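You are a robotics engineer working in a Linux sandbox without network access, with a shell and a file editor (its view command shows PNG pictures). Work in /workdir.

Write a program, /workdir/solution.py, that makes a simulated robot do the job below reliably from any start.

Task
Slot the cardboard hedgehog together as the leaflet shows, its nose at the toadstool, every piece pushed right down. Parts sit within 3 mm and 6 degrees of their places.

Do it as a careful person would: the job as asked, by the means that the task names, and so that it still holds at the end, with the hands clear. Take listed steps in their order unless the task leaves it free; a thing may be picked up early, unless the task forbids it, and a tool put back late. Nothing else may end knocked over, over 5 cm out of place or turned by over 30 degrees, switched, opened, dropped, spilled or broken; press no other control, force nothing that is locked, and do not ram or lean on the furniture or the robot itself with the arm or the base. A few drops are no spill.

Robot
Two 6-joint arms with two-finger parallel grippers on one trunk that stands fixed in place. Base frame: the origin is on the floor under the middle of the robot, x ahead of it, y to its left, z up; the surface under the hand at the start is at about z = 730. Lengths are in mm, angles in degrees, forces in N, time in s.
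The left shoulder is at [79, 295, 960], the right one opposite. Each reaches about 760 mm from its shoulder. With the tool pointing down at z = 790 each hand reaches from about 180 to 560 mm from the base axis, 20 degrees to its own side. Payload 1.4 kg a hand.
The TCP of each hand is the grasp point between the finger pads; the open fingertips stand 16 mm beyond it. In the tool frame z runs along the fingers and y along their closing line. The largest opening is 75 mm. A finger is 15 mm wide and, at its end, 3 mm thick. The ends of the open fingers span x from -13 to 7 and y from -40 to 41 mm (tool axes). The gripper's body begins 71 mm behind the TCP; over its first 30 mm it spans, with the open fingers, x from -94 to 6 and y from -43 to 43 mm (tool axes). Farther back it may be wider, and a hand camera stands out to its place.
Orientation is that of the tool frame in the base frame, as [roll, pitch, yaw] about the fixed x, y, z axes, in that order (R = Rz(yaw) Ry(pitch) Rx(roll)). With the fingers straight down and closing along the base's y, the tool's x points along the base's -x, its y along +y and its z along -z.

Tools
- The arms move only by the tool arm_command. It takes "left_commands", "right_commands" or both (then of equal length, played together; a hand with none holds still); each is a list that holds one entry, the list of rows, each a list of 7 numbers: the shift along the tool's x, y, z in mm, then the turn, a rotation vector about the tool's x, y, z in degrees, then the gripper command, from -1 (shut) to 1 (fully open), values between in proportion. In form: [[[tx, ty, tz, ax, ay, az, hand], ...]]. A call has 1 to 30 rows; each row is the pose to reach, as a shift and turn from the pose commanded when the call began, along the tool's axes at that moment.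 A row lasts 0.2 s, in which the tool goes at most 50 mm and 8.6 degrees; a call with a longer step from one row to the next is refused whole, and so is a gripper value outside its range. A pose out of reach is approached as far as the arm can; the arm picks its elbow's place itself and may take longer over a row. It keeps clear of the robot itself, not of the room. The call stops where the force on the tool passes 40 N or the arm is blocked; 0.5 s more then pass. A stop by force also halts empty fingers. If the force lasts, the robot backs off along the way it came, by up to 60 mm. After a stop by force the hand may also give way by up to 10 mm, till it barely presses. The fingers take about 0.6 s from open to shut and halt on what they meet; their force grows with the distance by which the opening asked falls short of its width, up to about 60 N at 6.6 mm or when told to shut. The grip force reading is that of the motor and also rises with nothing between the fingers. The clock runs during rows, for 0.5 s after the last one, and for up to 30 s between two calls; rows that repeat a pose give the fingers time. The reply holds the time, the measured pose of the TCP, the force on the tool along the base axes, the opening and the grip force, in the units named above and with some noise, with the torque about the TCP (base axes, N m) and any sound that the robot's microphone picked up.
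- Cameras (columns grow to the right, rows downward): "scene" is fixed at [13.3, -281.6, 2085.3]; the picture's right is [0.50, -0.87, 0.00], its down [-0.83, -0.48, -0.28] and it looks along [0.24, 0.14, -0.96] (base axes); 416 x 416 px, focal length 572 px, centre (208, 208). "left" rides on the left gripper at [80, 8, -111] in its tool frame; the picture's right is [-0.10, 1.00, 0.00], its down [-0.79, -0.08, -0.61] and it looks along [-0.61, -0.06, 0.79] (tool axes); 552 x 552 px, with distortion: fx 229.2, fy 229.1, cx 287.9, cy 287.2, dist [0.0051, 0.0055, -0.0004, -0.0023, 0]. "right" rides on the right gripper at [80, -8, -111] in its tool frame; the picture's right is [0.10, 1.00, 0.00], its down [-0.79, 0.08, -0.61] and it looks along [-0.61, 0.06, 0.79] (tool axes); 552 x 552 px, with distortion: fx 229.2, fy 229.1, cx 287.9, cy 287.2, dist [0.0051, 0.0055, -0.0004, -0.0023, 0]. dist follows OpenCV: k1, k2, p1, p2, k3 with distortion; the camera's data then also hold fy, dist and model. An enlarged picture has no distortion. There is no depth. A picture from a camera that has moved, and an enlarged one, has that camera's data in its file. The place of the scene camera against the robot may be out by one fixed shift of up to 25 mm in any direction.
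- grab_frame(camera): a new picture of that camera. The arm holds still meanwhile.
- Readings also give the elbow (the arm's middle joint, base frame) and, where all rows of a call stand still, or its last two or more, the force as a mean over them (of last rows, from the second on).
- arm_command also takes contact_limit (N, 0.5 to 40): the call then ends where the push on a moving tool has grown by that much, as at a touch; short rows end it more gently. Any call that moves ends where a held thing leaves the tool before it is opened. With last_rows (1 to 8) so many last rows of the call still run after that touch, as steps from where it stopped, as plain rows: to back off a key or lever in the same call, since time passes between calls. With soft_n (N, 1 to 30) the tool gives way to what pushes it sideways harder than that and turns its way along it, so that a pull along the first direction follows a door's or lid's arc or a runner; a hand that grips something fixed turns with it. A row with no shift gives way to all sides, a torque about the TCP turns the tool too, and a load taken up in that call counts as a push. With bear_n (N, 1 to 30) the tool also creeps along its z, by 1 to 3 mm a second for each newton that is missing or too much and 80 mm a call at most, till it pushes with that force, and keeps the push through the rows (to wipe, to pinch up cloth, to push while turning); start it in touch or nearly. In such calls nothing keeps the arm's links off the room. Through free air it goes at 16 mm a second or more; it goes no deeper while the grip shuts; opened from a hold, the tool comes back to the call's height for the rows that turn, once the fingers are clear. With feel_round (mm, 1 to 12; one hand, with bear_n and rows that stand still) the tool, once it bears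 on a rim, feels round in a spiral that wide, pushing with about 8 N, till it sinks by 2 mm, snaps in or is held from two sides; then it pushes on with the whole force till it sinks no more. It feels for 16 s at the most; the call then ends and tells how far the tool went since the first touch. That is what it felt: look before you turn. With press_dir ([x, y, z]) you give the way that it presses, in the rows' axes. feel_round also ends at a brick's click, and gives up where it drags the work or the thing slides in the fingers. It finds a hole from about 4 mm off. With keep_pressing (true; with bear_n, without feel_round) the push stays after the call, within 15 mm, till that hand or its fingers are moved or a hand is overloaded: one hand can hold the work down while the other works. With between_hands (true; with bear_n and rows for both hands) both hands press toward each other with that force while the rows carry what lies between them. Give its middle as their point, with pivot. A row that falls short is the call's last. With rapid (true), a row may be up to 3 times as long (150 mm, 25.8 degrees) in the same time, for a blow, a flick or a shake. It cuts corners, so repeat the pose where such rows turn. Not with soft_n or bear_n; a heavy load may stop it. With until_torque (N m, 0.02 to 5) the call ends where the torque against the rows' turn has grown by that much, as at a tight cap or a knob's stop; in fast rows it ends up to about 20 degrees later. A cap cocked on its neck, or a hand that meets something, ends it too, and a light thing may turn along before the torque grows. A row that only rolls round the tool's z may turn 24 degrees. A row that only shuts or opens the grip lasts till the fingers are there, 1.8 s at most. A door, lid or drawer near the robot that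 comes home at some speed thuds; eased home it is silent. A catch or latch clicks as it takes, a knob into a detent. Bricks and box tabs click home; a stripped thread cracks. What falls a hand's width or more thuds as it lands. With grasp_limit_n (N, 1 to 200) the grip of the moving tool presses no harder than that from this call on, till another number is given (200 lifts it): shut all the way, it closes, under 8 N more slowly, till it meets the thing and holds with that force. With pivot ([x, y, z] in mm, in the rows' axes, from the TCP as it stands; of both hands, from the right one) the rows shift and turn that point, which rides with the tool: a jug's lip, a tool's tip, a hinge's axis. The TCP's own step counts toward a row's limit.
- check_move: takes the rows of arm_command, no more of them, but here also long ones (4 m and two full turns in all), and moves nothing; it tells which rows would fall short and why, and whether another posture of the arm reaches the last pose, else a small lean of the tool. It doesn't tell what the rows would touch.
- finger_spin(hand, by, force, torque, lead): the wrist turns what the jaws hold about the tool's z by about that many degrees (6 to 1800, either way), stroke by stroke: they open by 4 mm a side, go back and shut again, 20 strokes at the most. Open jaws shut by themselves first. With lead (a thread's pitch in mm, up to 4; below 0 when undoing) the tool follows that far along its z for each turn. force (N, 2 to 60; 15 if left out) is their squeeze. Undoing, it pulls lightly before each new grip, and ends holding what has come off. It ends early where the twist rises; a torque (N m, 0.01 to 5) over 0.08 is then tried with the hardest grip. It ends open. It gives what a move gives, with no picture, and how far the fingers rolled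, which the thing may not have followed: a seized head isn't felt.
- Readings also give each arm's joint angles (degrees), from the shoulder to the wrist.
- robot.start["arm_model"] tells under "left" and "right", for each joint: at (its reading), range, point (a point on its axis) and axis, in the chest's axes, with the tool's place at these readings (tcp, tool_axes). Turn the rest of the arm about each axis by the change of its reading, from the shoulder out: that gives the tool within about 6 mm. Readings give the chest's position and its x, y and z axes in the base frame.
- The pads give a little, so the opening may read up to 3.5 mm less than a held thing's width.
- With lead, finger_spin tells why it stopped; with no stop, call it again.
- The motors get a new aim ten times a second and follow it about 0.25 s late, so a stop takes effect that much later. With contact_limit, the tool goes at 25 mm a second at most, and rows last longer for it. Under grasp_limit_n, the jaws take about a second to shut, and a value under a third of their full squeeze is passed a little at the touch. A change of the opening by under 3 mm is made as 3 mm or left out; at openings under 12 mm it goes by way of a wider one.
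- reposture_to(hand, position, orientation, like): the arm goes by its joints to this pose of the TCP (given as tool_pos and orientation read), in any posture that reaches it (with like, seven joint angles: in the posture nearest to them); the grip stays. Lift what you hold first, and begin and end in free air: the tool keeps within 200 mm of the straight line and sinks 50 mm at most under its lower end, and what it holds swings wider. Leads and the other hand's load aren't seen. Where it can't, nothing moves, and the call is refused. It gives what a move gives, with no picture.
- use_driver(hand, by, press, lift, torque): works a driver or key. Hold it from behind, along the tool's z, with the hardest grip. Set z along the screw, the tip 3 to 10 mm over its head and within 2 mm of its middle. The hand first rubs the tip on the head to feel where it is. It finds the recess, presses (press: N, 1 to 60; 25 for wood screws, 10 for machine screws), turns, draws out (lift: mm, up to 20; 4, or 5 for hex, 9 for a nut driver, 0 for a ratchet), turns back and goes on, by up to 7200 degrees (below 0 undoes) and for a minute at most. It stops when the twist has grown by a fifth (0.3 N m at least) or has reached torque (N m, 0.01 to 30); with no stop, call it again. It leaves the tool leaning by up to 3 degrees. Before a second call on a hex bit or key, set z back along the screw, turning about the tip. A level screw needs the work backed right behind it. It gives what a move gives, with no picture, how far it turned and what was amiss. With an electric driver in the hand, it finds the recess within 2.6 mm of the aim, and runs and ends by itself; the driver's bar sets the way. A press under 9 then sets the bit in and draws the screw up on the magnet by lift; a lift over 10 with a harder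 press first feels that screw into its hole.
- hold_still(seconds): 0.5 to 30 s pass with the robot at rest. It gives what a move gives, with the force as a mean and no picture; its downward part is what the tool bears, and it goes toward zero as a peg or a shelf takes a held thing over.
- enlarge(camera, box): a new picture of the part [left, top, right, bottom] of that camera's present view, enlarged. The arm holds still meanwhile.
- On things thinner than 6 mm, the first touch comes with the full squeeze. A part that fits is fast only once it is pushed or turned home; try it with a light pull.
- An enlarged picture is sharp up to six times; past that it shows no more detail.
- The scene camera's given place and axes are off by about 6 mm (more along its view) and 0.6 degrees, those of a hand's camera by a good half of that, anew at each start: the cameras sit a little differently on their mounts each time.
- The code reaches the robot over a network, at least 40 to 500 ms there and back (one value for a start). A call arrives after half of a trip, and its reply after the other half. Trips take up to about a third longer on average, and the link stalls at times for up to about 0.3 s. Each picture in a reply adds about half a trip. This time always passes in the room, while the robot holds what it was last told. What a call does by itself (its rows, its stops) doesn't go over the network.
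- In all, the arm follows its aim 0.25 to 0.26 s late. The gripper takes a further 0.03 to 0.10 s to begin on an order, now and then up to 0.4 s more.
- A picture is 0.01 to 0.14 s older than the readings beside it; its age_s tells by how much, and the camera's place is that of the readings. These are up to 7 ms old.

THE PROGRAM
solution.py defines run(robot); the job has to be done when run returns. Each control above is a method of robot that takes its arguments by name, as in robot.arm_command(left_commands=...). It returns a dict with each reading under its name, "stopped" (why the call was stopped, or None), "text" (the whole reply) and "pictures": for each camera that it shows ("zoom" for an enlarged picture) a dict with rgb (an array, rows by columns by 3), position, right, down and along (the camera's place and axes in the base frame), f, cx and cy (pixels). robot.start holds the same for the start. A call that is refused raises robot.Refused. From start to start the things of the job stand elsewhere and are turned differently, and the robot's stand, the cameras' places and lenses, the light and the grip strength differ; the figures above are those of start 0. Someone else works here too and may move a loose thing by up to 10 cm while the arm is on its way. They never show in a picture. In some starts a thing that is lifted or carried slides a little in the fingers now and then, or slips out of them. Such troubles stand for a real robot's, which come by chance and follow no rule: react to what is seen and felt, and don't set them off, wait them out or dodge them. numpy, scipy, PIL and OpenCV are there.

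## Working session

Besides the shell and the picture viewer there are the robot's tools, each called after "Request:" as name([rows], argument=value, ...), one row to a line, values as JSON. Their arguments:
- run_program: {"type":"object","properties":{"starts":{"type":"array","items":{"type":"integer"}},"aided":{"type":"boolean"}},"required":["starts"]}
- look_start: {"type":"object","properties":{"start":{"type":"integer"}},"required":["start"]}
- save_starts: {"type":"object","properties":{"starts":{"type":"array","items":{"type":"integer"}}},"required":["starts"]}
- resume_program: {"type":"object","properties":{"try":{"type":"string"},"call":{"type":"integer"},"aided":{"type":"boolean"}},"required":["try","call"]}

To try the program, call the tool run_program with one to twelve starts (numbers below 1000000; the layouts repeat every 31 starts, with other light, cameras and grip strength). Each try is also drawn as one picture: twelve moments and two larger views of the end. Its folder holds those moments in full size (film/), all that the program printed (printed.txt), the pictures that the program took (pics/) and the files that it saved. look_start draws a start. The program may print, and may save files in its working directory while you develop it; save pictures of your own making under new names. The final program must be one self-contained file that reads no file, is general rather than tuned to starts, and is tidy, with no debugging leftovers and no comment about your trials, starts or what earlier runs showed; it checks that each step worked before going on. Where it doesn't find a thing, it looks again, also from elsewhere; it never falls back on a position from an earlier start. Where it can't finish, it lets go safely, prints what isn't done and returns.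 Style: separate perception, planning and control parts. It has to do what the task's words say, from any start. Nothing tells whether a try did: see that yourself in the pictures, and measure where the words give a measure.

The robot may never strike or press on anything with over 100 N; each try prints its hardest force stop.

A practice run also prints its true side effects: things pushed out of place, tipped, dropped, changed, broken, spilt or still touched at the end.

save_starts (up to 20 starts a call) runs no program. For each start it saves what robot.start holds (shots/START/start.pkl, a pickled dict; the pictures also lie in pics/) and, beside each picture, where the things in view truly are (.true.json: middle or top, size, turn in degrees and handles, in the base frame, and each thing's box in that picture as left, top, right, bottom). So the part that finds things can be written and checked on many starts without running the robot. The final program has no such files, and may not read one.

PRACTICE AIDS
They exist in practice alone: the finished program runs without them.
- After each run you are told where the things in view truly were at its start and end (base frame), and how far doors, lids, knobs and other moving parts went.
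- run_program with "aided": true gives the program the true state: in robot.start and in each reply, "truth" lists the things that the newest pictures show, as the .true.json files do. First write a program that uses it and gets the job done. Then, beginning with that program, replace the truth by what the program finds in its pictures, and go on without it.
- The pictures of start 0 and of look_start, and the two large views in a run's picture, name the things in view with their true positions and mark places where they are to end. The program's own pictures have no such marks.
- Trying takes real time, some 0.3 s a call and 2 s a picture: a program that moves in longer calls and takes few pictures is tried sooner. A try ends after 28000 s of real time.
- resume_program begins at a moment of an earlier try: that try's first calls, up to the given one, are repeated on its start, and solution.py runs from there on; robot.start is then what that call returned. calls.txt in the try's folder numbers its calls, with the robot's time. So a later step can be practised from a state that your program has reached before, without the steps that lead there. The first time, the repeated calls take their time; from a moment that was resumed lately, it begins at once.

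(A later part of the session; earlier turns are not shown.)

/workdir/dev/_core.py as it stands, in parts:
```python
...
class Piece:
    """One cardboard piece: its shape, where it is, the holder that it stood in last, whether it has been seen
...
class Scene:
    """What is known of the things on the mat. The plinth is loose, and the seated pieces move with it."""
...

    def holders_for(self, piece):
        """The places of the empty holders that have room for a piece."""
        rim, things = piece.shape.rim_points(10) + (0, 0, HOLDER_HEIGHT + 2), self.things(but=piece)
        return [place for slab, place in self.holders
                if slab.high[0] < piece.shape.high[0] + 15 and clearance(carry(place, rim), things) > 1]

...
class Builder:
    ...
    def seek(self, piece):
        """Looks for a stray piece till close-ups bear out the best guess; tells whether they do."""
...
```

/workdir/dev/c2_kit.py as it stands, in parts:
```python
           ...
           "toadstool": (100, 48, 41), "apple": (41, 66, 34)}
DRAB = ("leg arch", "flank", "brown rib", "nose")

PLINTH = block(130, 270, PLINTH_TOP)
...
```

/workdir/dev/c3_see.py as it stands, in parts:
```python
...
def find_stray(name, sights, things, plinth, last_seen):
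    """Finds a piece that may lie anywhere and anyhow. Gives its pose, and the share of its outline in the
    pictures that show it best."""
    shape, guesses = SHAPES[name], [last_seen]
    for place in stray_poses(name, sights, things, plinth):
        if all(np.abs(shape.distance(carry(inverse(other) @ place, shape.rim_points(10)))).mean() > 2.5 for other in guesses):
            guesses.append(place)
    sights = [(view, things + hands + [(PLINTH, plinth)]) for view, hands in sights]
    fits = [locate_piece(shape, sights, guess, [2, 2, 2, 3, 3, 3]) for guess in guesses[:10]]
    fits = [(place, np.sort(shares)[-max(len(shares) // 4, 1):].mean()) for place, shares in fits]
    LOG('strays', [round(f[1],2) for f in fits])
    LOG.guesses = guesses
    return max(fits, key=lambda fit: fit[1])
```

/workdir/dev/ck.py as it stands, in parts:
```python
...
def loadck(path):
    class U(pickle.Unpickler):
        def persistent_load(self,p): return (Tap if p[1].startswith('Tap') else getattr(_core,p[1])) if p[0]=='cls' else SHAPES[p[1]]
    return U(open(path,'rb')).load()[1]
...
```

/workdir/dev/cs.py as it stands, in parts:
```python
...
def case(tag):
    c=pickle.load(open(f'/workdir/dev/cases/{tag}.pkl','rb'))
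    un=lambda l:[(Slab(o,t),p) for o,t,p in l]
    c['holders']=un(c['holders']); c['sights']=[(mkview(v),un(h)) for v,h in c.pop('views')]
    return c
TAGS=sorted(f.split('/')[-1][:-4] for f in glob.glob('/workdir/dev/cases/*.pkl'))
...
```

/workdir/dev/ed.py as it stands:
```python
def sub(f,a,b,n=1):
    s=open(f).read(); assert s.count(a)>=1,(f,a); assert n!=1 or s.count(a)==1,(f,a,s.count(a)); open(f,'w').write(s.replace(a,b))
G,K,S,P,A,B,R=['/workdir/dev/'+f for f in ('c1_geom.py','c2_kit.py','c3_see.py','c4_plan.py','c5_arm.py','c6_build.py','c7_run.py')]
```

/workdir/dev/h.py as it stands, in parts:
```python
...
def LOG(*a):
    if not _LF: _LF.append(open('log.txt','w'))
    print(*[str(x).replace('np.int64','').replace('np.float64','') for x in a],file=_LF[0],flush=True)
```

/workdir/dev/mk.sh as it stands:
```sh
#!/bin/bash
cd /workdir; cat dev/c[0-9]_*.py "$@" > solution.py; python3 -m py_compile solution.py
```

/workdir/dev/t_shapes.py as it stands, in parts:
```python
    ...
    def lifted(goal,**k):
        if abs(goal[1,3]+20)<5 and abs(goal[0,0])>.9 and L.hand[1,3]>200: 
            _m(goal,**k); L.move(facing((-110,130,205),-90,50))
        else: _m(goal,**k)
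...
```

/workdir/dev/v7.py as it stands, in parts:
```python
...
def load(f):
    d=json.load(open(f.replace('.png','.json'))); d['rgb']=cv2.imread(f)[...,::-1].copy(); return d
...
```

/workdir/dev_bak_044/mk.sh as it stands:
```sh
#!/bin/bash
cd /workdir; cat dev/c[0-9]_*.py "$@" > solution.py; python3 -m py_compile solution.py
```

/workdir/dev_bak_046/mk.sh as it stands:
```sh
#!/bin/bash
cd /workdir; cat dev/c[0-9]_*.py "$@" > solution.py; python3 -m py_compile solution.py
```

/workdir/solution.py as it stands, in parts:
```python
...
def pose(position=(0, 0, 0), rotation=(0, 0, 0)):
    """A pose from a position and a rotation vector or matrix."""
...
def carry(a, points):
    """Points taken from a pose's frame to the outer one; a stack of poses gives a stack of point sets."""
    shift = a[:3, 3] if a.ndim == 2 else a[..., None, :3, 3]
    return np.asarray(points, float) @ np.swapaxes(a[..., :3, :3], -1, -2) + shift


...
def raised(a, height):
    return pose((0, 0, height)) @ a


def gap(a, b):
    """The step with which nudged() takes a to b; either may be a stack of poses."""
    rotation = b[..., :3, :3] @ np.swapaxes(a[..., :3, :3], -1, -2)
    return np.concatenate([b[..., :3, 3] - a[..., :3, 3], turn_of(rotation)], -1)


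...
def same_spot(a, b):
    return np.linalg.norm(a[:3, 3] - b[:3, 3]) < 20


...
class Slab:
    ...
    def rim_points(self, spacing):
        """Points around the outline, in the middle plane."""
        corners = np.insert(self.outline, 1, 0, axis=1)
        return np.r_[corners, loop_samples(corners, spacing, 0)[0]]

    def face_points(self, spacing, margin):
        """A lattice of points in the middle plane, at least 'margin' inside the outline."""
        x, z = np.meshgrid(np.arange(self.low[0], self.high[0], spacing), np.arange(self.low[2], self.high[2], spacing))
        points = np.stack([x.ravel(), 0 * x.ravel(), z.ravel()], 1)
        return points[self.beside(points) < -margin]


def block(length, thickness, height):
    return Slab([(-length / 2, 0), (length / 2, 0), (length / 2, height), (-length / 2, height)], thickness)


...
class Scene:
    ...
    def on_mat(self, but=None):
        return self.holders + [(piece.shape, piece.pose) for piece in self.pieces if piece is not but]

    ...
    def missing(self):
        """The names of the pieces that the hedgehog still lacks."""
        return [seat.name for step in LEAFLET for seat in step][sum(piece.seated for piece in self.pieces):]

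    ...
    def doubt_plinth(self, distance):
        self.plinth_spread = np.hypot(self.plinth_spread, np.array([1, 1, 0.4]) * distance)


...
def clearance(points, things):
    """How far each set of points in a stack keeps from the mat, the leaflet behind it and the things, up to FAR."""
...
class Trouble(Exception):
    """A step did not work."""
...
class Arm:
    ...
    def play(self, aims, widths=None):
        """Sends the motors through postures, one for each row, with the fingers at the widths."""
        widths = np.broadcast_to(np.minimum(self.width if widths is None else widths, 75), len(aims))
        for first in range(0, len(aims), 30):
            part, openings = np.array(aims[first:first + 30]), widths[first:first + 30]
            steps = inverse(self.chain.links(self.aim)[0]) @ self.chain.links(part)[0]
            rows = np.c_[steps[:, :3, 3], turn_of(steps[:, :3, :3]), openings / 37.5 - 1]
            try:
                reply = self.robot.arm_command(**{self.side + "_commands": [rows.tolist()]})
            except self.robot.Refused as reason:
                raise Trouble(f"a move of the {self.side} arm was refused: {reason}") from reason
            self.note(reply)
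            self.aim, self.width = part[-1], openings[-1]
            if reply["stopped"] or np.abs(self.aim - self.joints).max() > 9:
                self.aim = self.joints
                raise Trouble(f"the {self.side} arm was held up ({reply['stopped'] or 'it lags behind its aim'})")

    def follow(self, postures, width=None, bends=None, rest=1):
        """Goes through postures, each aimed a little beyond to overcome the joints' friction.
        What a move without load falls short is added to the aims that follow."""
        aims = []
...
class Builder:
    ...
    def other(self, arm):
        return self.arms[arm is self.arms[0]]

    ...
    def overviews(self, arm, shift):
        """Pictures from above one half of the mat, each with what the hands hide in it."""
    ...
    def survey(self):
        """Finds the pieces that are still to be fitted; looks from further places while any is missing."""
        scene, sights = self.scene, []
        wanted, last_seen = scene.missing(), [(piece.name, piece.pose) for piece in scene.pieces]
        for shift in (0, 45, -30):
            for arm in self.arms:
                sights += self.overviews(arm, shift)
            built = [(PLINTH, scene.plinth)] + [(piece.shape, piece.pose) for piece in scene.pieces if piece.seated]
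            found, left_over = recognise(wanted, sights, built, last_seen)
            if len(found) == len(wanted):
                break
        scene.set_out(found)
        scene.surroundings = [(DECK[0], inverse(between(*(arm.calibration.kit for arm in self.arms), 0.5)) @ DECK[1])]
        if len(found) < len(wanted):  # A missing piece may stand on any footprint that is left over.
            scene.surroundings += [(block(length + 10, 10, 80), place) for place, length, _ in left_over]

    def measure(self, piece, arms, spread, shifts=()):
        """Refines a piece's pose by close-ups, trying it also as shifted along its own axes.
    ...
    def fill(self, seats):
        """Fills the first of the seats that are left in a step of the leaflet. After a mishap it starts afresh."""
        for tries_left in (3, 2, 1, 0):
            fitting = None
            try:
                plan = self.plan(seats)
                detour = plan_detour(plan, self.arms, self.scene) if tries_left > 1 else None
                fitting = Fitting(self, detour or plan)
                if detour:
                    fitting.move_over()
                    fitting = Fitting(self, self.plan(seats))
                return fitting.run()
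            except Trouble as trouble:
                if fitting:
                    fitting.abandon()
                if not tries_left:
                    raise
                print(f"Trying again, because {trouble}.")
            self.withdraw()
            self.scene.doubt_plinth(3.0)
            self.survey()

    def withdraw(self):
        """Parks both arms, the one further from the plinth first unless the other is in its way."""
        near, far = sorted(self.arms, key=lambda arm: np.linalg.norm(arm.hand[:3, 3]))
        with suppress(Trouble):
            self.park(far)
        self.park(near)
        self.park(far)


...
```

```bash
cd /workdir && diff <(cat dev_bak_044/c6_build.py) dev/c6_build.py | head -330
```

```text
103,104c103,105
<     def overviews(self, arm, shift):
<         """Pictures from above one half of the mat, each with what the hands hide in it."""
---
>     def overviews(self, arm, shift, focus=None):
>         """Pictures from above one half of the mat, and close-ups of the points 'focus' if given.
>         Each comes with what the hands hide in it."""
108c109,113
<             sights.append((self.look(arm), self.hands()))
---
>             view = self.look(arm)
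>             if view:
>                 sights.append((view, self.hands()))
>             if view and focus is not None and view.inside(view.project(focus)[0], 0).all():
>                 sights.append((arm.picture(focus), self.hands()))
110c115
<         return [sight for sight in sights if sight[0]]
---
>         return sights
129a135,148
>     def seek(self, piece):
>         """Looks for a stray piece till close-ups bear out the best guess; tells whether they do."""
>         sights, others = [], self.scene.on_mat(but=piece)
>         for shift in (0, 45, -30, 20):
>             guess = piece.pose
>             for arm in self.arms:
>                 seen = self.overviews(arm, shift, carry(guess, piece.shape.rim_points(20)))
>                 sights += [(view, others + hands) for view, hands in seen]
>             piece.pose, share = find_stray(piece.name, sights, self.scene.plinth, guess)
>             LOG('seek', piece.name, len(sights), round(share,2), gap(np.eye(4), piece.pose).round(1), piece.pose[:3,1].round(2))
>             if share > 0.55 and same_spot(guess, piece.pose):
>                 return True
>         return False
> 
154,155c173,174
<         name = seats[0].name
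<         pieces = [piece for piece in self.scene.pieces if piece.name == name and not piece.seated]
---
>         """The plan for the first of the seats. A stray piece goes first, because it may lie in the way."""
>         pieces = [piece for piece in self.scene.pieces if piece.name == seats[0].name and not piece.seated]
157,161c176,178
<             raise Trouble(f"no {name} stands on the mat")
<         plan = plan_step(pieces, seats, self.arms, self.scene)[0]
<         if plan.arm is None:
<             raise Trouble(f"there is no room to grip the {name}")
<         LOG('=====', plan.piece.name, plan.arm.side, round(plan.score,1), carry(plan.grip,(0,0,16)).round(), plan.grip[:3,2].round(2))
---
>             raise Trouble(f"no {seats[0].name} stands on the mat")
>         plan = plan_step([piece for piece in pieces if piece.astray] or pieces, seats, self.arms, self.scene)[0]
>         LOG('=====', plan.piece.name, plan.arm and plan.arm.side, round(plan.score,1), plan.arm and (carry(plan.grip,(0,0,16)).round(), plan.grip[:3,2].round(2)))
163a181,207
>     def hand_over(self, handover):
>         """One arm lifts a stray piece and holds it out for the other. Gives the plan which that one goes on with."""
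>         with Hold(self, handover.giving) as giver:
>             giver.take()
>             giver.carry_to(handover.meeting)
>             self.look(giver.arm)
>             giver.confirm_hold()
>             with Hold(self, handover.taking) as taker:
>                 taker.seize([giver.arm, taker.arm], [2, 2, 2, 4, 4, 4])
>                 giver.let_go()
>         return handover.taking._replace(grip=taker.grip)
> 
>     def attempt(self, seats, detours):
>         """Gets a piece into the first of the seats, if need be by way of the other hand or an empty holder."""
>         plan = self.plan(seats)
>         leg = detours and plan_detour(plan, self.arms, self.scene) or plan
>         handover = plan.piece.astray and leg.score < 8 and plan_handover(plan.piece, seats[0], self.arms, self.scene)
>         if handover:
>             leg = self.hand_over(handover)
>         if not leg.seat.final:
>             LOG('DETOUR', leg.arm.side, round(leg.score,1), leg.seat.pose[:3,3].round(), leg.grip[:3,2].round(2))
>             with Fitting(self, leg) as fitting:
>                 fitting.move_over()
>             leg = self.plan(seats)
>         with Fitting(self, leg) as fitting:
>             fitting.run()
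> 
165,167c209,210
<         """Fills the first of the seats that are left in a step of the leaflet. After a mishap it starts afresh."""
<         for tries_left in (3, 2, 1, 0):
<             fitting = None
---
>         """Fills the first of the seats that are left in a step of the leaflet. After a mishap it looks afresh."""
>         for tries_left in range(4, -1, -1):
169,176c212
<                 plan = self.plan(seats)
<                 detour = plan_detour(plan, self.arms, self.scene) if tries_left > 1 else None
<                 fitting = Fitting(self, detour or plan)
<                 if detour:
<                     LOG('DETOUR', detour.arm.side, round(detour.score,1), detour.seat.pose[:3,3].round(), detour.grip[:3,2].round(2))
<                     fitting.move_over()
<                     fitting = Fitting(self, self.plan(seats))
<                 return fitting.run()
---
>                 return self.attempt(seats, tries_left > 1)
179,180d214
<                 if fitting:
<                     fitting.abandon()
186c220,221
<             self.survey()
---
>             if not any(self.seek(piece) for piece in self.scene.pieces if piece.astray):
>                 self.survey()
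197,198c232,233
< class Fitting:
<     """The way of one piece from its holder to its seat: one arm carries it while the other watches."""
---
> class Hold:
>     """One arm's hold on a piece, from gripping it to letting go. A 'with' block frees the hand after a mishap."""
200a236,237
>         if plan.arm is None:
>             raise Trouble(f"there is no room to grip the {plan.piece.name}")
202,204c239,329
<         self.piece, self.seat, self.arm, self.grip = plan.piece, plan.seat, plan.arm, plan.grip
<         self.watcher = builder.other(plan.arm)
<         self.home, self.engaged = plan.piece.pose, False
---
>         self.piece, self.arm, self.grip, self.span = plan.piece, plan.arm, plan.grip, plan.span
>         self.engaged = plan.arm.holds_card
> 
>     def __enter__(self):
>         return self
> 
>     def __exit__(self, kind, *_):
>         if kind is Trouble:
>             self.abandon()
>             self.piece.pose, self.piece.astray = self.piece.home, True
> 
>     def track(self):
>         self.piece.pose = self.arm.hand @ inverse(self.grip)
> 
>     def confirm_hold(self):
>         self.track()
>         if not self.arm.holds_card:
>             raise Trouble(f"the {self.piece.name} has slipped out of the fingers")
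> 
>     def drawn_back(self, hand):
>         """Where a hand is free of the piece: above one that stands in a slot, else back along the fingers."""
>         return hand @ DRAWN_BACK if self.piece.astray else raised(hand, 45)
> 
>     def seize(self, lookers, spread):
>         """Comes near the piece, has it measured by some arms' cameras, and grips it."""
>         builder, arm, piece = self.builder, self.arm, self.piece
>         builder.go(arm, arm.posture(self.drawn_back(piece.pose @ self.grip))[0], opening_for(self.span))
>         for looker in lookers:
>             builder.look(looker)
>         if max(builder.measure(piece, lookers, spread, [(0, 2, 0), (0, -2, 0)])) < 0.25:
>             raise Trouble(f"the {piece.name} isn't seen where it was")
>         self.engaged, goal = True, piece.pose @ self.grip
>         arm.move(between(goal, self.drawn_back(goal), 0.18), pace=10)
>         builder.look(arm)
>         arm.move(goal, pace=4)
>         arm.pinch(self.span)
>         if not arm.holds_card:
>             raise Trouble(f"the fingers missed the {piece.name}")
>         builder.look(arm)
>         LOG('took', gap(self.grip, inverse(piece.pose) @ arm.hand).round(1), arm.opening, arm.force)
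>         if self.span == CARD:
>             self.grip = held_flat(inverse(piece.pose) @ arm.hand)
> 
>     def take(self):
>         """Picks the piece up, unless the arm holds it already."""
>         if not self.arm.holds_card:
>             standing = [1.2, 1, 0.3, 1, 0.3, min(1.2, 60 / self.piece.shape.high[0])]
>             self.seize([self.arm], [1] * 6 if self.piece.astray else standing)
>             self.arm.move(raised(self.arm.hand, 35), pace=5)
>         self.confirm_hold()
> 
>     def carry_to(self, place):
>         self.track()
>         self.builder.go(self.arm, self.arm.posture(place @ self.grip)[0], piece=self.piece)
>         self.track()
> 
>     def let_go(self):
>         """Opens the fingers so that they keep clear of both the piece and its neighbours, and draws the hand back."""
>         things = self.scene.things(but=self.piece)
> 
>         def room(play):
>             return min(play / 2, clearance(carry(self.arm.hand, hand_points(self.span + play)), things))
> 
>         self.arm.grip(self.span + max((OPEN_TO_LEAVE - CARD, 11, 15), key=room))
>         self.arm.move(self.drawn_back(self.arm.hand), pace=7)
>         self.engaged = False
> 
>     def lay_down(self):
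>         """Lowers the held piece till it all but touches what lies beneath it."""
>         self.track()
>         body = np.r_[carry(self.arm.hand, hand_points(self.span)), carry(self.piece.pose, self.piece.shape.rim_points(5))]
>         drops = np.arange(2.0, 400, 2)
>         free = clearance(body - drops[:, None, None] * (0, 0, 1), self.scene.things(but=self.piece)) > 2
>         self.arm.move(raised(self.arm.hand, 2 - drops[free.argmin()]), pace=10)
> 
>     def abandon(self):
>         with suppress(Trouble):
>             if self.arm.holds_card:
>                 self.lay_down()
>         for _ in range(3):
>             with suppress(Trouble):
>                 if self.engaged:
>                     self.let_go()
> 
> 
> class Fitting(Hold):
>     """The way of one piece to its seat: one arm carries it while the other watches."""
> 
>     def __init__(self, builder, plan):
>         super().__init__(builder, plan)
>         self.seat, self.watcher = plan.seat, builder.other(plan.arm)
212c337
<         self.piece.pose = self.arm.hand @ inverse(self.grip)
---
>         self.track()
216c341
<         self.offset()
---
>         self.track()
245,269d369
<     def take(self):
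<         """Picks the piece up from where it stands."""
<         builder, arm, piece = self.builder, self.arm, self.piece
<         builder.go(arm, arm.posture(raised(piece.pose, 45) @ self.grip)[0], OPEN_TO_TAKE)
<         builder.look(arm)
<         spread = [1.2, 1, 0.3, 1, 0.3, min(1.2, 60 / piece.shape.high[0])]
<         if builder.measure(piece, [arm], spread, [(0, 2, 0), (0, -2, 0)])[0] < 0.25:
<             raise Trouble(f"the {piece.name} isn't seen where it stood")
<         self.engaged = True
<         arm.move(raised(piece.pose, 8) @ self.grip, pace=10)
<         builder.look(arm)
<         arm.move(piece.pose @ self.grip, pace=4)
<         arm.pinch()
<         if not arm.holds_card:
<             raise Trouble(f"the fingers missed the {piece.name}")
<         builder.look(arm)
<         LOG('took', gap(self.grip, inverse(piece.pose) @ arm.hand).round(1), arm.opening, arm.force)
<         self.grip = held_flat(inverse(piece.pose) @ arm.hand)
<         arm.move(raised(arm.hand, 35), pace=5)
<         self.confirm_hold()
< 
<     def confirm_hold(self):
<         if not self.arm.holds_card:
<             raise Trouble(f"the {self.piece.name} has slipped out of the fingers")
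< 
272,275c372,373
<         self.offset()
<         hover = raised(self.target, self.seat.depth + 16)
<         self.builder.go(self.arm, self.arm.posture(hover @ self.grip)[0], piece=self.piece)
<         self.offset()
---
>         self.piece.astray = False
>         self.carry_to(raised(self.target, self.seat.depth + 16))
288c386
<         self.offset()
---
>         self.track()
379,390c477
<             self.offset()
< 
<     def let_go(self):
<         """Opens the fingers so that they keep clear of both the piece and its neighbours, and lifts the hand off."""
<         things = self.scene.things(but=self.piece)
< 
<         def room(width):
<             return min((width - CARD) / 2, clearance(carry(self.arm.hand, hand_points(width)), things))
< 
<         self.arm.grip(max((OPEN_TO_LEAVE, 16, 20), key=room))
<         self.arm.move(raised(self.arm.hand, 45), pace=7)
<         self.engaged = False
---
>             self.track()
439c526
<         self.piece.pose = self.target
---
>         self.piece.pose = self.piece.home = self.target
442c529
<         """Takes the piece from its holder to another."""
---
>         """Takes the piece to the holder that is its seat for now."""
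447,455d533
<     def lay_down(self):
<         """Lowers the held piece till it all but touches what lies beneath it, and lets go."""
<         self.offset()
<         body = np.r_[carry(self.arm.hand, hand_points(CARD)), carry(self.piece.pose, self.piece.shape.rim_points(5))]
<         drops = np.arange(2.0, 400, 2)
<         free = clearance(body - drops[:, None, None] * (0, 0, 1), self.scene.things(but=self.piece)) > 2
<         self.arm.move(raised(self.arm.hand, 2 - drops[free.argmin()]), pace=10)
<         self.let_go()
< 
457,458c535
<         """Frees the hand after a mishap. A piece that it holds goes back into its holder, if need be by way
<         of the arm's parking place; failing that, it is laid down."""
---
>         """A piece that is still held goes back into its holder, if need be by way of the arm's parking place."""
466c543
<                     self.seat = self.scene.holder_seat(self.piece.name, self.home)
---
>                     self.seat = self.scene.holder_seat(self.piece.name, self.piece.home)
468,472c545
<                 elif self.engaged:
<                     self.let_go()
<         if self.arm.holds_card:
<             self.lay_down()
<         self.piece.pose = self.home
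---
>         super().abandon()
```

```bash
cd /workdir && ls runs/049_start116872 | head -30; du -sh runs/045_start512737 runs/044_start458407 runs/049_start116872; du -sh runs/044_start458407/* | sort -h | tail -4; head -c 600 runs/049_start116872/calls.txt; echo; grep -il "out of reach" runs/04[0-9]*/* runs/050*/* 2>/dev/null | head; cat dev/t7.py
```

```text
calls.txt
ck_s1.pkl
film
film.png
log.txt
out.pkl
pics
printed.txt
solution.py
147M	runs/045_start512737
465M	runs/044_start458407
117M	runs/049_start116872
17M	runs/044_start458407/ck_8.pkl
17M	runs/044_start458407/ck_9.pkl
80M	runs/044_start458407/out.pkl
112M	runs/044_start458407/pics
1 3.8 s arm_command
2 7.9 s arm_command
3 12.8 s arm_command
4 13.0 s grab_frame
5 13.8 s grab_frame
6 18.8 s arm_command
7 23.3 s arm_command
8 23.5 s grab_frame
9 24.1 s grab_frame
10 28.7 s arm_command
11 34.6 s arm_command
12 34.7 s grab_frame
13 37.5 s arm_command
14 37.7 s grab_frame
15 40.2 s arm_command
16 40.3 s grab_frame
17 42.5 s arm_command
18 42.9 s grab_frame
19 45.1 s arm_command
20 45.3 s grab_frame
21 48.7 s arm_command
22 52.8 s arm_command
23 52.9 s grab_frame
24 55.2 s arm_command
25 55.3 s grab_frame
26 57.8 s arm_command
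27 57.9 s grab_frame
28 60.2 s arm_command
29 60.3
runs/040_start175496/solution.py
runs/040_start230892/solution.py
runs/040_start239178/solution.py
runs/040_start244250/solution.py
runs/040_start359552/solution.py
runs/040_start414965/solution.py
runs/040_start462181/solution.py
runs/040_start530622/solution.py
runs/040_start66166/solution.py
runs/040_start667707/solution.py

_play=Arm.play
class T(Tap):
    def __getattr__(s,name):
        g=Tap.__getattr__(s,name)
        def h(**k):
            r=g(**k)
            if name=='arm_command': print(r['text'][:420].replace('\n',' | '))
            return r
        return h
def run(robot):
    tap,b=restore(robot,'/workdir/runs/049_start116872/ck_s1.pkl'); tap.__class__=T
    def stop(*a): raise SystemExit
    Builder.measure=stop
    try: b.fill([s for s in LEAFLET[3]])
    except SystemExit: pass
```

```bash
cd /workdir && find runs -maxdepth 2 \( -name 'ck_*.pkl' -o -name 'out.pkl' \) -path 'runs/0[0-3][0-9]_*' | wc -l && find runs -maxdepth 2 \( -name 'ck_*.pkl' -o -name 'out.pkl' \) -path 'runs/0[0-3][0-9]_*' -delete; df -h . | tail -1; grep -o "left hand out of reach[^|]*" runs/050_start116872/printed.txt | head -3; grep -n "out of reach" runs/050_start116872/printed.txt | head -2 | cut -c1-700
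```

```text
1175
/dev/vda        252G   32G   50G  40% /
left hand out of reach, approached as far as the arm can: row 16 (row 16: the arm would meet the robot's body; short by 9.0 mm
2:t: 505.6 | left_tool_pos: [323.8, 155.7, 849.4] | left_orientation: [-170.2, 48.1, -168.7] | left_wrist_force: [0.0, 0.1, -0.1] | left_moment: [0.03, 0.03, -0.01] | left_opening: 22.2 | left_grasp_force: 0.1 | left_joint angles: [38.8, -7.9, 0.0, 155.7, -10.2, 117.0, 35.1] | left_elbow: [47.0, 309.9, 1222.1] | left hand out of reach, approached as far as the arm can: row 16 (row 16: the arm would meet the robot's body; short by 9.0 mm
```

```bash
cd /workdir/dev && cat > e54.py <<'EOF'
from ed import *
sub(B,'''        """Looks for a stray piece till close-ups bear out the best guess; tells whether they do."""
        sights, others = [], self.scene.on_mat(but=piece)
        for shift in (0, 45, -30, 20):
            guess = piece.pose
            for arm in self.arms:
                seen = self.overviews(arm, shift, carry(guess, piece.shape.rim_points(20)))
                sights += [(view, others + hands) for view, hands in seen]
            piece.pose, share = find_stray(piece.name, sights, self.scene.plinth, guess)
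            LOG('seek', piece.name, len(sights), round(share,2), gap(np.eye(4), piece.pose).round(1), piece.pose[:3,1].round(2))
            if share > 0.55 and same_spot(guess, piece.pose):
                return True
        return False
''','''        """Looks for a stray piece till close-ups bear out the best guess. Tells whether it lies free to be lifted."""
        scene = self.scene
        for shift in (0, 45, -30, 20):
            guess, focus = piece.pose, carry(piece.pose, piece.shape.rim_points(20))
            sights = [sight for arm in self.arms for sight in self.overviews(arm, shift, focus)]
            piece.pose, share = find_stray(piece.name, sights, scene.on_mat(but=piece), scene.plinth, guess)
            LOG('seek', piece.name, len(sights), round(share,2), gap(np.eye(4), piece.pose).round(1), piece.pose[:3,1].round(2), scene.is_caught(piece))
            if share > 0.55 and same_spot(guess, piece.pose):
                return not scene.is_caught(piece)
        return False
''')
sub(B,'''                print(f"Trying again, because {trouble}.")
            self.withdraw()
            self.scene.doubt_plinth(3.0)
            if not any(self.seek(piece) for piece in self.scene.pieces if piece.astray):
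                self.survey()
''','''                print(f"Trying again, because {trouble}.")
            self.take_stock()

    def take_stock(self):
        """Finds the piece that a mishap has left astray; failing that, all pieces anew."""
        self.withdraw()
        self.scene.doubt_plinth(3.0)
        stray = next((piece for piece in self.scene.pieces if piece.astray), None)
        if not stray:
            self.survey()
        elif not self.seek(stray) and not self.survey():
            raise Trouble(f"the {stray.name} is out of sight, or caught under another piece")
''')
sub(B,'''        """Finds the pieces that are still to be fitted; looks from further places while any is missing."""
''','''        """Finds the pieces that are still to be fitted, and tells whether they are all there.
        It looks from further places while any is missing."""
''')
sub(B,'''            scene.surroundings += [(block(length + 10, 10, 80), place) for place, length, _ in left_over]
''','''            scene.surroundings += [(block(length + 10, 10, 80), place) for place, length, _ in left_over]
        return len(found) == len(wanted)
''')
sub(P,'''    def holders_for(self, piece):
''','''    def is_caught(self, piece):
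        """Whether a piece would take another with it, if it were lifted."""
        rising = np.array([raised(piece.pose, height) for height in range(3, 150, 2)])
        others = [(other.shape, other.pose) for other in self.pieces if other is not piece]
        return clearance(carry(rising, piece.shape.face_points(2, 1)), others).min() < -1.8

    def holders_for(self, piece):
''')
sub(K,'''DRAB = ("leg arch", "flank", "brown rib", "nose")
''','''DRAB = ("leg arch", "flank", "brown rib", "nose", "toadstool")  # Other things have colours much like theirs.
''')
sub(S,'''    LOG.guesses = guesses
''','''    LOG.guesses = guesses  #DEV
''')
sub(A,'''                raise Trouble(f"the {self.side} arm was held up ({reply['stopped'] or 'it lags behind its aim'})")
''','''                raise Trouble(f"the {self.side} arm was held up ({reply['stopped'] or 'it lags behind its aim'})")
            if "out of reach" in reply["text"]:  # The next rows count from where the arm got to.
                LOG('CLIPPED', reply["text"][:200])
                self.aim = self.joints
''')
EOF
PYTHONPATH=. python3 e54.py && cd .. && dev/mk.sh dev/h.py dev/t6.py && cp final_v3.py solution.py && sed -n 1,40p dev/cs.py
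```

```text
from util import *
def case(tag):
    c=pickle.load(open(f'/workdir/dev/cases/{tag}.pkl','rb'))
    un=lambda l:[(Slab(o,t),p) for o,t,p in l]
    c['holders']=un(c['holders']); c['sights']=[(mkview(v),un(h)) for v,h in c.pop('views')]
    return c
TAGS=sorted(f.split('/')[-1][:-4] for f in glob.glob('/workdir/dev/cases/*.pkl'))
if __name__=='__main__':
  ims=[]
  for tag in sys.argv[1:]:
    c=case(tag)
    for k in (1,3,8):
        v=c['sights'][k][0]; px,ok=v.project(c['mid'][None]); h=int(229*85/np.linalg.norm(v.pose[:3,3]-c['mid']))
        im=cv2.getRectSubPix(v.rgb.astype(np.uint8),(2*h,2*h),tuple(map(float,px[0])))
        im=cv2.resize((255*(im/255)**.7).astype(np.uint8),(200,200),interpolation=cv2.INTER_CUBIC)
        cv2.putText(im,f"{tag} {c['name']}",(2,12),0,0.4,(255,255,0)); ims.append(im)
  save('/workdir/a.png',tile(ims,6))
```

```bash
cd /workdir/dev && cat > ic.py <<'EOF'
from cs import *
import time
P=pickle.load(open('ev.pkl','rb'))
for tag in TAGS:
    if tag not in P: continue
    c=case(tag); sc=Scene(); sc.pieces=[Piece(n,p) for n,p in c['pieces']]; s=Piece(c['name'],P[tag]); sc.pieces.append(s)
    sh=s.shape; e=np.linalg.norm(carry(s.pose,(sh.low+sh.high)/2)-c['mid'])
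    t=time.time(); r=sc.is_caught(s)
    print(tag,c['name'],round(e),r,c['mid'].round(),s.pose[:3,1].round(2),round(time.time()-t,2))
EOF
python3 ic.py
```

```text
198427_0 nose 259 False [93. 80. 21.] [ 0.06 -1.    0.04] 0.01
198427_1 ears 2 False [ 50. 115.  47.] [-0.05 -1.    0.  ] 0.02
198427_2 toadstool 1 False [-69. 286.   2.] [ 0.01  0.08 -1.  ] 0.01
198427_3 apple 1 False [ -13. -183.   33.] [ 0.78 -0.62  0.01] 0.02
232512_0 flank 1 False [-93.   8.  11.] [ 0.36 -0.    0.93] 0.06
232512_1 flank 3 False [-150.    1.   23.] [-0.99 -0.    0.11] 0.05
232512_2 brown rib 2 False [ 0. 18. 56.] [ 0.01 -1.   -0.01] 0.02
232512_3 brown rib 1 False [-133. -265.   38.] [-0.   -1.    0.01] 0.03
303769_0 brown rib 1 False [-51. -57.  43.] [ 0.64 -0.34 -0.69] 0.04
303769_1 red rib 1 False [-129.  251.   35.] [0.01 1.   0.01] 0.04
303769_2 red rib 1 False [-28. -84. 105.] [ 0.03  0.97 -0.24] 0.01
303769_3 orange rib 3 False [ 36. 171.  45.] [-0.01 -1.    0.06] 0.02
340209_x yellow rib 10 False [ 10.  57. 100.] [-0.05 -0.41 -0.91] 0.01
475515_0 yellow rib 1 False [ -35. -159.   27.] [-0.01  1.    0.07] 0.03
475515_1 nose 1 False [ 14. 124.  75.] [ 0.02  1.   -0.02] 0.01
475515_2 ears 2 False [ 34. 265.  25.] [-0.05 -1.    0.08] 0.02
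475515_3 toadstool 329 True [-123.  303.   40.] [-0.49  0.04  0.87] 0.0
60130_0 orange rib 1 False [  37. -220.   31.] [-0.01  1.   -0.  ] 0.03
60130_1 yellow rib 37 True [ 16. 110.  76.] [-0.54  0.25 -0.81] 0.01
60130_2 yellow rib 1 False [ -51. -172.   32.] [-0.01 -1.   -0.05] 0.02
60130_3 nose 151 False [129. -56.   0.] [ 0.06 -1.    0.04] 0.01
67461_0 red rib 1 False [-153.  232.   10.] [-0.   -0.23  0.97] 0.04
67461_1 red rib 0 False [-104. -145.   35.] [-0. -1.  0.] 0.03
67461_2 orange rib 1 False [-155.   79.   37.] [-0.  1.  0.] 0.02
67461_3 orange rib 2 False [   7. -156.   31.] [-0.02  1.    0.04] 0.02
71132_x red rib 96 True [93. 31. 17.] [-0.9   0.44 -0.07] 0.02
750810_0 brown rib 2 False [-23. -33. 111.] [ 0.06  0.71 -0.7 ] 0.01
750810_1 red rib 1 False [-151.  265.   35.] [ 0.01 -1.   -0.  ] 0.03
750810_2 red rib 1 False [-164.  -22.   16.] [ 0.   -0.01  1.  ] 0.04
750810_3 orange rib 1 False [ 29. 114.  77.] [-0.12 -0.99 -0.09] 0.01
789646_x nose 204 False [161.  68.  -3.] [-0.04  1.   -0.03] 0.01
966330_0 leg arch 1 False [ 10. -97.  20.] [-0.01  0.01  1.  ] 0.02
966330_1 flank 3 False [ 6.  4. 77.] [-0.99 -0.04  0.1 ] 0.01
966330_2 flank 1 False [-138.    2.   11.] [-0.34  0.    0.94] 0.05
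966330_3 brown rib 1 False [-98. 146.  38.] [-0.01  1.   -0.01] 0.03
979659_x yellow rib 8 False [14. 81. 98.] [-0.05 -1.    0.02] 0.01
```

```bash
cd /workdir && cat dev/ck.py; ls runs/049_start582283/*.pkl; grep -n "seek\|MISHAP\|RECOVERED\|CK\|DROP\|handover" runs/049_start582283/log.txt | cut -c1-200 | head -50
```

```text
from util import *
import _core
class Tap:
    def __setstate__(s,d): s.__dict__.update(d)
def loadck(path):
    class U(pickle.Unpickler):
        def persistent_load(self,p): return (Tap if p[1].startswith('Tap') else getattr(_core,p[1])) if p[0]=='cls' else SHAPES[p[1]]
    return U(open(path,'rb')).load()[1]
def lastck(run): return loadck(max(glob.glob(run+'/ck_*.pkl'),key=lambda f:int(f.split('_')[-1][:-4])))
def allsightings(run):
    out={0:{},1:{}}
    for f in glob.glob(run+'/ck_*.pkl'):
        b=loadck(f)
        for k,a in enumerate(b.arms):
            for q,c in a.calibration.sightings: out[k][tuple(np.round(q/4).astype(int))]=(q,c)
    return b,[list(o.values()) for o in out.values()]
runs/049_start582283/ck_s1.pkl
runs/049_start582283/ck_s2.pkl
runs/049_start582283/ck_s3.pkl
runs/049_start582283/ck_s4.pkl
runs/049_start582283/ck_s5.pkl
runs/049_start582283/out.pkl
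390:DROP at row 3 of 13 [-134. -172.  152.]
395:MISHAP dropped on purpose
421:seek red rib 17 0.85 [-131.  -172.9   12.7    0.2  -71.3  165.1] [-0.   -0.69 -0.73]
422:CK s1 call 325
424:handover ('right', (18.8), 28, (22.5), (15.0), (25.0), (27.0), array([ 62.,  16., 135.,  -7., 128., -95.]), array([ 36.,  33.,  78.,  40.,  56., -19.]))
436:MISHAP the fingers missed the red rib
461:seek red rib 17 0.94 [-161.2 -146.2   16.5   -9.8  122.7 -122.6] [-0.  0. -1.]
485:seek red rib 32 0.94 [-161.2 -146.2   16.5   -9.9  122.7 -122.7] [-0. -0. -1.]
486:CK s2 call 393
488:handover ('right', (18.0), 30, (22.5), (11.1), (24.5), (12.0), array([ 54.,  16., 142., -45., 119., -98.]), array([ 25.,  23.,  92.,  45.,  51., -32.]))
585:RECOVERED red rib
598:DROP at row 4 of 12 [ 26. 155. 150.]
603:MISHAP dropped on purpose
629:seek orange rib 19 0.9 [  36.3  173.1   12.7   -0.3  -73.1 -164.2] [ 0.   -0.67  0.74]
630:CK s3 call 513
632:handover ('right', (11.4), 57, (21.6), (11.5), (25.0), (9.0), array([ 68.,  28., 130., -37., 133., -97.]), array([ 25.,  24.,  91.,  45.,  51., -32.]))
727:RECOVERED orange rib
742:DROP at row 7 of 12 [  18. -104.  154.]
747:MISHAP dropped on purpose
774:seek orange rib 19 0.81 [  23.  -119.4   17.4    0.2   -0.1  179.9] [-0. -1. -0.]
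798:seek orange rib 38 0.81 [  22.8 -119.3   17.6    0.     0.1   -0.1] [0. 1. 0.]
799:CK s4 call 664
869:RECOVERED orange rib
884:DROP at row 6 of 13 [ 25. 146. 149.]
889:MISHAP dropped on purpose
915:seek yellow rib 19 0.84 [ 34.1 164.3   1.8   0.2 -68.4 166.4] [-0.   -0.71 -0.7 ]
939:seek yellow rib 38 0.84 [ 34.2 164.4   1.4  44.6   0.3  -0.2] [0.   0.71 0.7 ]
940:CK s5 call 792
942:handover ('left', (12.2), 35, (17.5), (8.3), (25.0), (12.0), array([24., 41., 84., 17., 35., 18.]), array([29., 20., 92., 45., 77., 32.]))
1006:MISHAP the yellow rib isn't seen where it was
1032:seek yellow rib 19 0.19 [  38.6  220.1   -2.    -2.4   -2.2 -179.2] [ 0.01 -1.    0.02]
1056:seek yellow rib 37 0.18 [ -11.2  -96.4   43.6  -94.4 -111.4   90.7] [ 0.63 -0.15 -0.76]
1080:seek yellow rib 57 0.17 [ -12.   -95.1   42.9  -96.7 -112.8   90.8] [ 0.66 -0.16 -0.73]
1104:seek yellow rib 76 0.15 [ -11.1  -94.4   43.6  -97.4 -112.2   88.8] [ 0.67 -0.16 -0.73]
1442:MISHAP the yellow rib isn't seen where it was
1469:seek yellow rib 19 0.21 [ -47.8 -117.9   12.4   19.3   48.    71.4] [-0.69  0.32  0.65]
1493:seek yellow rib 37 0.17 [ -46.5 -116.3   13.8   18.7   42.    74.7] [-0.75  0.26  0.6 ]
1517:seek yellow rib 56 0.2 [ -45.6 -116.    15.6   17.3   39.5   75.5] [-0.78  0.25  0.57]
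1542:seek yellow rib 75 0.19 [ -45.6 -116.4   16.4   16.1   39.    75.3] [-0.79  0.26  0.56]
1614:MISHAP no yellow rib stands on the mat
1687:MISHAP no yellow rib stands on the mat
```

```bash
cd /workdir/dev && python3 -c "
from ck import *
for k in range(1,6):
    b=loadck(f'/workdir/runs/049_start582283/ck_s{k}.pkl')
    s=[p for p in b.scene.pieces if p.astray][0]; print(k,s.name,b.scene.is_caught(s))
"; sed -n 940,1008p ../runs/049_start582283/log.txt | cut -c1-220
```

```text
1 red rib False
2 red rib False
3 orange rib False
4 orange rib False
5 yellow rib False
CK s5 call 792
===== yellow rib None -inf None
handover ('left', (12.2), 35, (17.5), (8.3), (25.0), (12.0), array([24., 41., 84., 17., 35., 18.]), array([29., 20., 92., 45., 77., 32.]))
     J l 24 [  4.6  56.9  53.9  67.9  50.7 -58.8] [ 0.1  0.2  0.  -0.1 -0.3 -0.4] [0. 0. 0.]
left look [-0.5  0.1 -0.7  0.3  0.   0.1] doubt 7.2 2.2 134 271 1.0 0.75 [10.1  9.9 -0.1]
measure yellow rib [ 0.  -1.   0.4  0.2 -0.2  0.2] [0.92] []
     J l 7 [  9.   59.4  59.5  56.   51.1 -53.5] [ 0.2 -0.1  0.6 -0.6 -0.   0.4] [1. 0. 1.]
left look [ 0.3  0.2  0.  -0.   0.1 -0. ] doubt 3.5 0.1 121 152 1.0 0.73 [10.2 10.  -0.1]
     J l 5 [ 10.1  60.1  60.3  53.6  51.1 -52.1] [ 0.1 -0.   0.7 -0.7  0.1  0.4] [-1.  0.  1.]
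     J l 8 [ 10.   59.9  61.2  52.6  51.1 -51.4] [ 0.2  0.1 -0.2  0.2  0.2 -0.2] [-1.  0. -0.]
left look [-0.2 -0.5  0.3  0.1 -0.  -0. ] doubt 3.2 0.3 94 125 1.0 0.78 [10.2 10.  -0.1]
took [-1.2 -1.5 -0.9 -0.   0.3  0. ] 35.4 [-1.0, 0.2, -0.2]
     J l 8 [ 10.   58.1  57.7  58.6  51.1 -51.4] [ 0.1 -1.2  0.7 -0.5  0.1  0.2] [ 0.  0. -2.]
     J l 22 [23.5 40.6 84.8 16.  34.7 18.9] [ 0.1  0.3  0.1  0.  -0.2  0. ] [-0.  0.  0.]
   again [((0), (26), (1.0), (0.78)), ((0), (26), (1.0), (0.78))]
left look UNSOUND 6.9
     J r 19 [26.7 13.4 85.4 58.4 76.4 30.3] [ 0.2  0.2 -0.2  0.2 -0.1  0.1] [-2. -1. -0.]
   again [((0), (24), (1.0), (0.7)), ((0), (24), (1.0), (0.7))]
left look UNSOUND 6.9
right look [-3.5 -1.5 -0.7  0.  -0.4  0.3] doubt 6.7 2.3 58 336 1.0 0.88 [10.2  9.9 -0.1]
measure yellow rib [0.8 3.  2.3 1.6 0.3 1.3] [0.43 0.34] [([0.7, 0.6, 3.0], [0.48, 0.08]), ([1.0, 4.0, 2.0], [0.31, 0.24])]
     J r 7 [27.7 19.  90.2 47.8 74.7 32.3] [ 0.   0.3  0.1 -0.4 -0.1 -0.1] [-1.  1.  1.]
   again [((43), (499), (0.58), (0.91)), ((36), (503), (0.38), (0.91)), ((53), (503), (1.0), (0.91))]
right look [ 0.9  2.1  0.2 -0.4  0.1  0.1] doubt 3.7 1.1 43 499 0.58 0.91 [10.   9.7  0. ]
     J r 5 [27.7 19.7 92.1 44.7 74.5 32.3] [ 0.   0.4 -0.  -0.2 -0.1  0. ] [ 0. -0.  0.]
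     J r 8 [27.7 19.7 92.2 44.5 74.2 32.4] [ 0.1  0.4 -0.1 -0.   0.1  0. ] [-0.  1.  1.]
   again [((39), (506), (0.54), (0.91)), ((34), (505), (0.38), (0.91)), ((51), (506), (1.0), (0.91))]
right look [ 0.8  0.7  0.1 -0.   0.3  0.1] doubt 3.2 1.1 39 506 0.54 0.91 [9.9 9.4 0.1]
took [-0.1  1.  -0.8  0.2  0.4  0.1] 4.3 [-0.2, 1.1, 0.6]
     J l 5 [23.5 40.7 84.9 15.8 34.7 19.1] [ 0.1  0.2  0.   0.3 -0.2 -0.2] [ 0. -0.  1.]
     J l 11 [16.3 35.8 84.7 31.2 30.8  7.7] [-0.4 -0.5 -0.   0.1 -0.7 -0.5] [-0. -1. -0.]
     J l 17 [  2.   16.8  77.6  73.   50.  -72.4] [-0.4 -0.6  0.6 -0.3  0.1 -0.2] [ 0.  0. -1.]
post left [-29. 213. 281.] [ 0.17 -0.66 -0.73] [  2.  17.  78.  73.  50. -72.]
left look [ 1.5  0.8  0.6 -0.2  0.3  0. ] doubt 5.4 1.4 99 68 1.0 0.47 [10.1  8.8  0.1]
     J r 20 [ 52.2  36.1  86.1  20.4 126.2  41.7] [ 0.3  0.4  0.3 -0.2  0.4  0.2] [1. 1. 1.]
left look [-1.2 -0.9  0.2  0.  -0.3 -0.2] doubt 3.0 1.2 99 208 1.0 0.77 [9.8 7.4 0. ]
right look [ 0.2 -2.   1.5 -0.1  0.4  0.2] doubt 6.5 1.6 59 91 0.98 0.94 [ 9.8  7.3 -0. ]
  at [ 1.5  0.1 48.5  0.1  0.3  0.3] [1.0, 1.1, 1.3]
measure yellow rib [-0.2 -0.1 -3.1 -0.4 -0.8 -0.1] [0.77 0.75] []
     J r 5 [ 52.2  37.   86.9  19.3 125.7  42.6] [ 0.   0.3  0.2 -0.4  0.  -0.1] [-1.  0.  2.]
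  glided [ 0.   0.6 34. ] [-0.8  1.1 34.   0.1  0.1 -0. ] [-0.7, 0.1, 1.8]
     J r 2 [ 52.2  37.   87.1  19.  125.8  42.2] [-0.1  0.3  0.1 -0.1  0.  -0. ] [-1.  0.  0.]
  glided [ 0.   0.6 34. ] [-0.1  0.5 34.  -0.1 -0.1  0.1] [-0.8, 0.2, 0.4]
right look [ 0.4 -0.  -0.3  0.1 -0.  -0. ] doubt 3.1 0.5 59 95 1.0 0.92 [ 9.8  7.3 -0. ]
  at [ 0.4  0.5 33.8 -0.1 -0.1  0.1] [-0.8, 0.2, 0.4]
     J r 4 [ 52.2  37.4  87.7  18.3 125.8  42.5] [-0.1  0.5  0.1 -0.5 -0.1  0. ] [-0.  1.  0.]
  glided [ 0.   0.6 27. ] [-0.4 -0.2 28.4 -0.   0.1 -0.1] [-0.4, 0.7, 0.5]
     J r 4 [ 52.2  37.8  88.9  16.6 125.8  42.6] [-0.1  0.7 -0.4 -0.1 -0.1 -0.4] [ 1. -0.  0.]
  glided [ 0.   0.6 20.8] [-1.4 -0.4 20.2  0.1  0.1 -0.1] [0.6, -0.2, 0.4]
     J r 4 [ 52.2  38.6  89.2  15.3 125.7  42.5] [-0.1  0.5 -0.4  0.1 -0.1 -0.4] [-0.  0.  0.]
  glided [ 0.   0.6 14.5] [-0.1  0.6 14.   0.2 -0.1 -0.1] [-0.1, 0.1, 0.5]
     J r 3 [ 52.2  39.1  89.4  14.8 125.7  42.2] [-0.1  0.6 -0.1 -0.3  0.1 -0.1] [-2. -4. -0.]
  glided [0.  0.6 8.2] [-0.1  0.2  9.2 -0.1  0.1  0.1] [-2.3, -3.7, -0.5]
     J r 4 [ 52.3  39.8  89.8  13.6 125.8  42.5] [-0.   0.6 -0.  -0.4  0.2 -0. ] [ 1. -0.  1.]
  glided [0.  0.6 2. ] [-0.   0.9  3.2  0.1 -0.  -0.1] [0.7, -0.4, 1.1]
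right look [ 0.7 -0.6 -0.8  0.1 -0.1 -0.1] doubt 3.4 1.2 59 149 0.85 0.96 [ 9.6  7.4 -0.1]
  at [ 0.9 -0.   2.7  0.1 -0.1 -0.1] [0.7, -0.4, 1.1]
     J r 5 [ 52.2  39.7  90.3  13.1 125.7  42.5] [ 0.   0.7 -0.4  0.1  0.3  0. ] [ 0.  1. -0.]
     J r 8 [ 52.   36.   86.2  20.9 125.7  42.4] [ 0.1 -0.  -0.8  0.5  0.1  0. ] [ 2.  2. -1.]
left look [-0.   0.3  0.4  0.  -0.1  0. ] doubt 3.0 0.7 92 211 1.0 0.8 [9.7 7.4 0. ]
right look [-1.1  0.9  0.9 -0.2  0.2  0.1] doubt 3.5 1.9 64 100 1.0 0.95 [ 9.8  7.2 -0.1]
measure yellow rib [-0.2 -0.5  2.3  1.1  0.9  0.6] [0.04 0.18] [([-0.4, -0.6, 4.9], [0.04, 0.1])]
SITS yellow rib [-0.2 -0.5  2.3  1.1  0.9  0.6] [0.04 0.18]
     J r 3 [ 51.4  35.2  86.4  21.2 123.6  41.8] [-0.2 -0.1 -0.1 -0.1  0.1 -0. ] [1. 4. 1.]
right look [ 0.7 -0.7 -0.   0.   0.  -0.1] doubt 3.1 1.1 62 105 0.98 0.94 [ 9.8  7.1 -0.1]
measure yellow rib [ 1.3  0.1  0.1  2.8  0.  -0. ] [0.17] [([-0.0, 1.8, -0.0], [0.08]), ([-2.4, -0.3, -0.2], [0.15])]
MISHAP the yellow rib isn't seen where it was
     J l 27 [-24.8   0.1 105.1  59.9  90.    0. ] [-0.6 -0.6  0.4 -0.2 -0.   0. ] [1. 1. 0.]
     J r 29 [-25.   -0.2 105.3  59.7  89.9  -0.1] [-0.1  0.1 -0.5  0.4  0.1 -0. ] [-3.  4. -2.]
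```

```bash
cd /workdir/dev && sed -i 's/others).min() < -1.8/others).min() < -1.2/' c4_plan.py && python3 -c "
from ck import *
for k in range(1,6):
    b=loadck(f'/workdir/runs/049_start582283/ck_s{k}.pkl')
    s=[p for p in b.scene.pieces if p.astray][0]; print(k,s.name,b.scene.is_caught(s))
"; python3 ic.py | grep True
```

```text
1 red rib False
2 red rib False
3 orange rib False
4 orange rib False
5 yellow rib True
475515_3 toadstool 329 True [-123.  303.   40.] [-0.49  0.04  0.87] 0.0
60130_1 yellow rib 37 True [ 16. 110.  76.] [-0.54  0.25 -0.81] 0.01
71132_x red rib 96 True [93. 31. 17.] [-0.9   0.44 -0.07] 0.02
```

```bash
cd /workdir && dev/mk.sh dev/h.py dev/t6.py && python3 -c "
import random; random.seed(51); print([random.randint(1000,999999) for _ in range(6)])"
```

```text
[256346, 880220, 527604, 580117, 170803, 259033]
```

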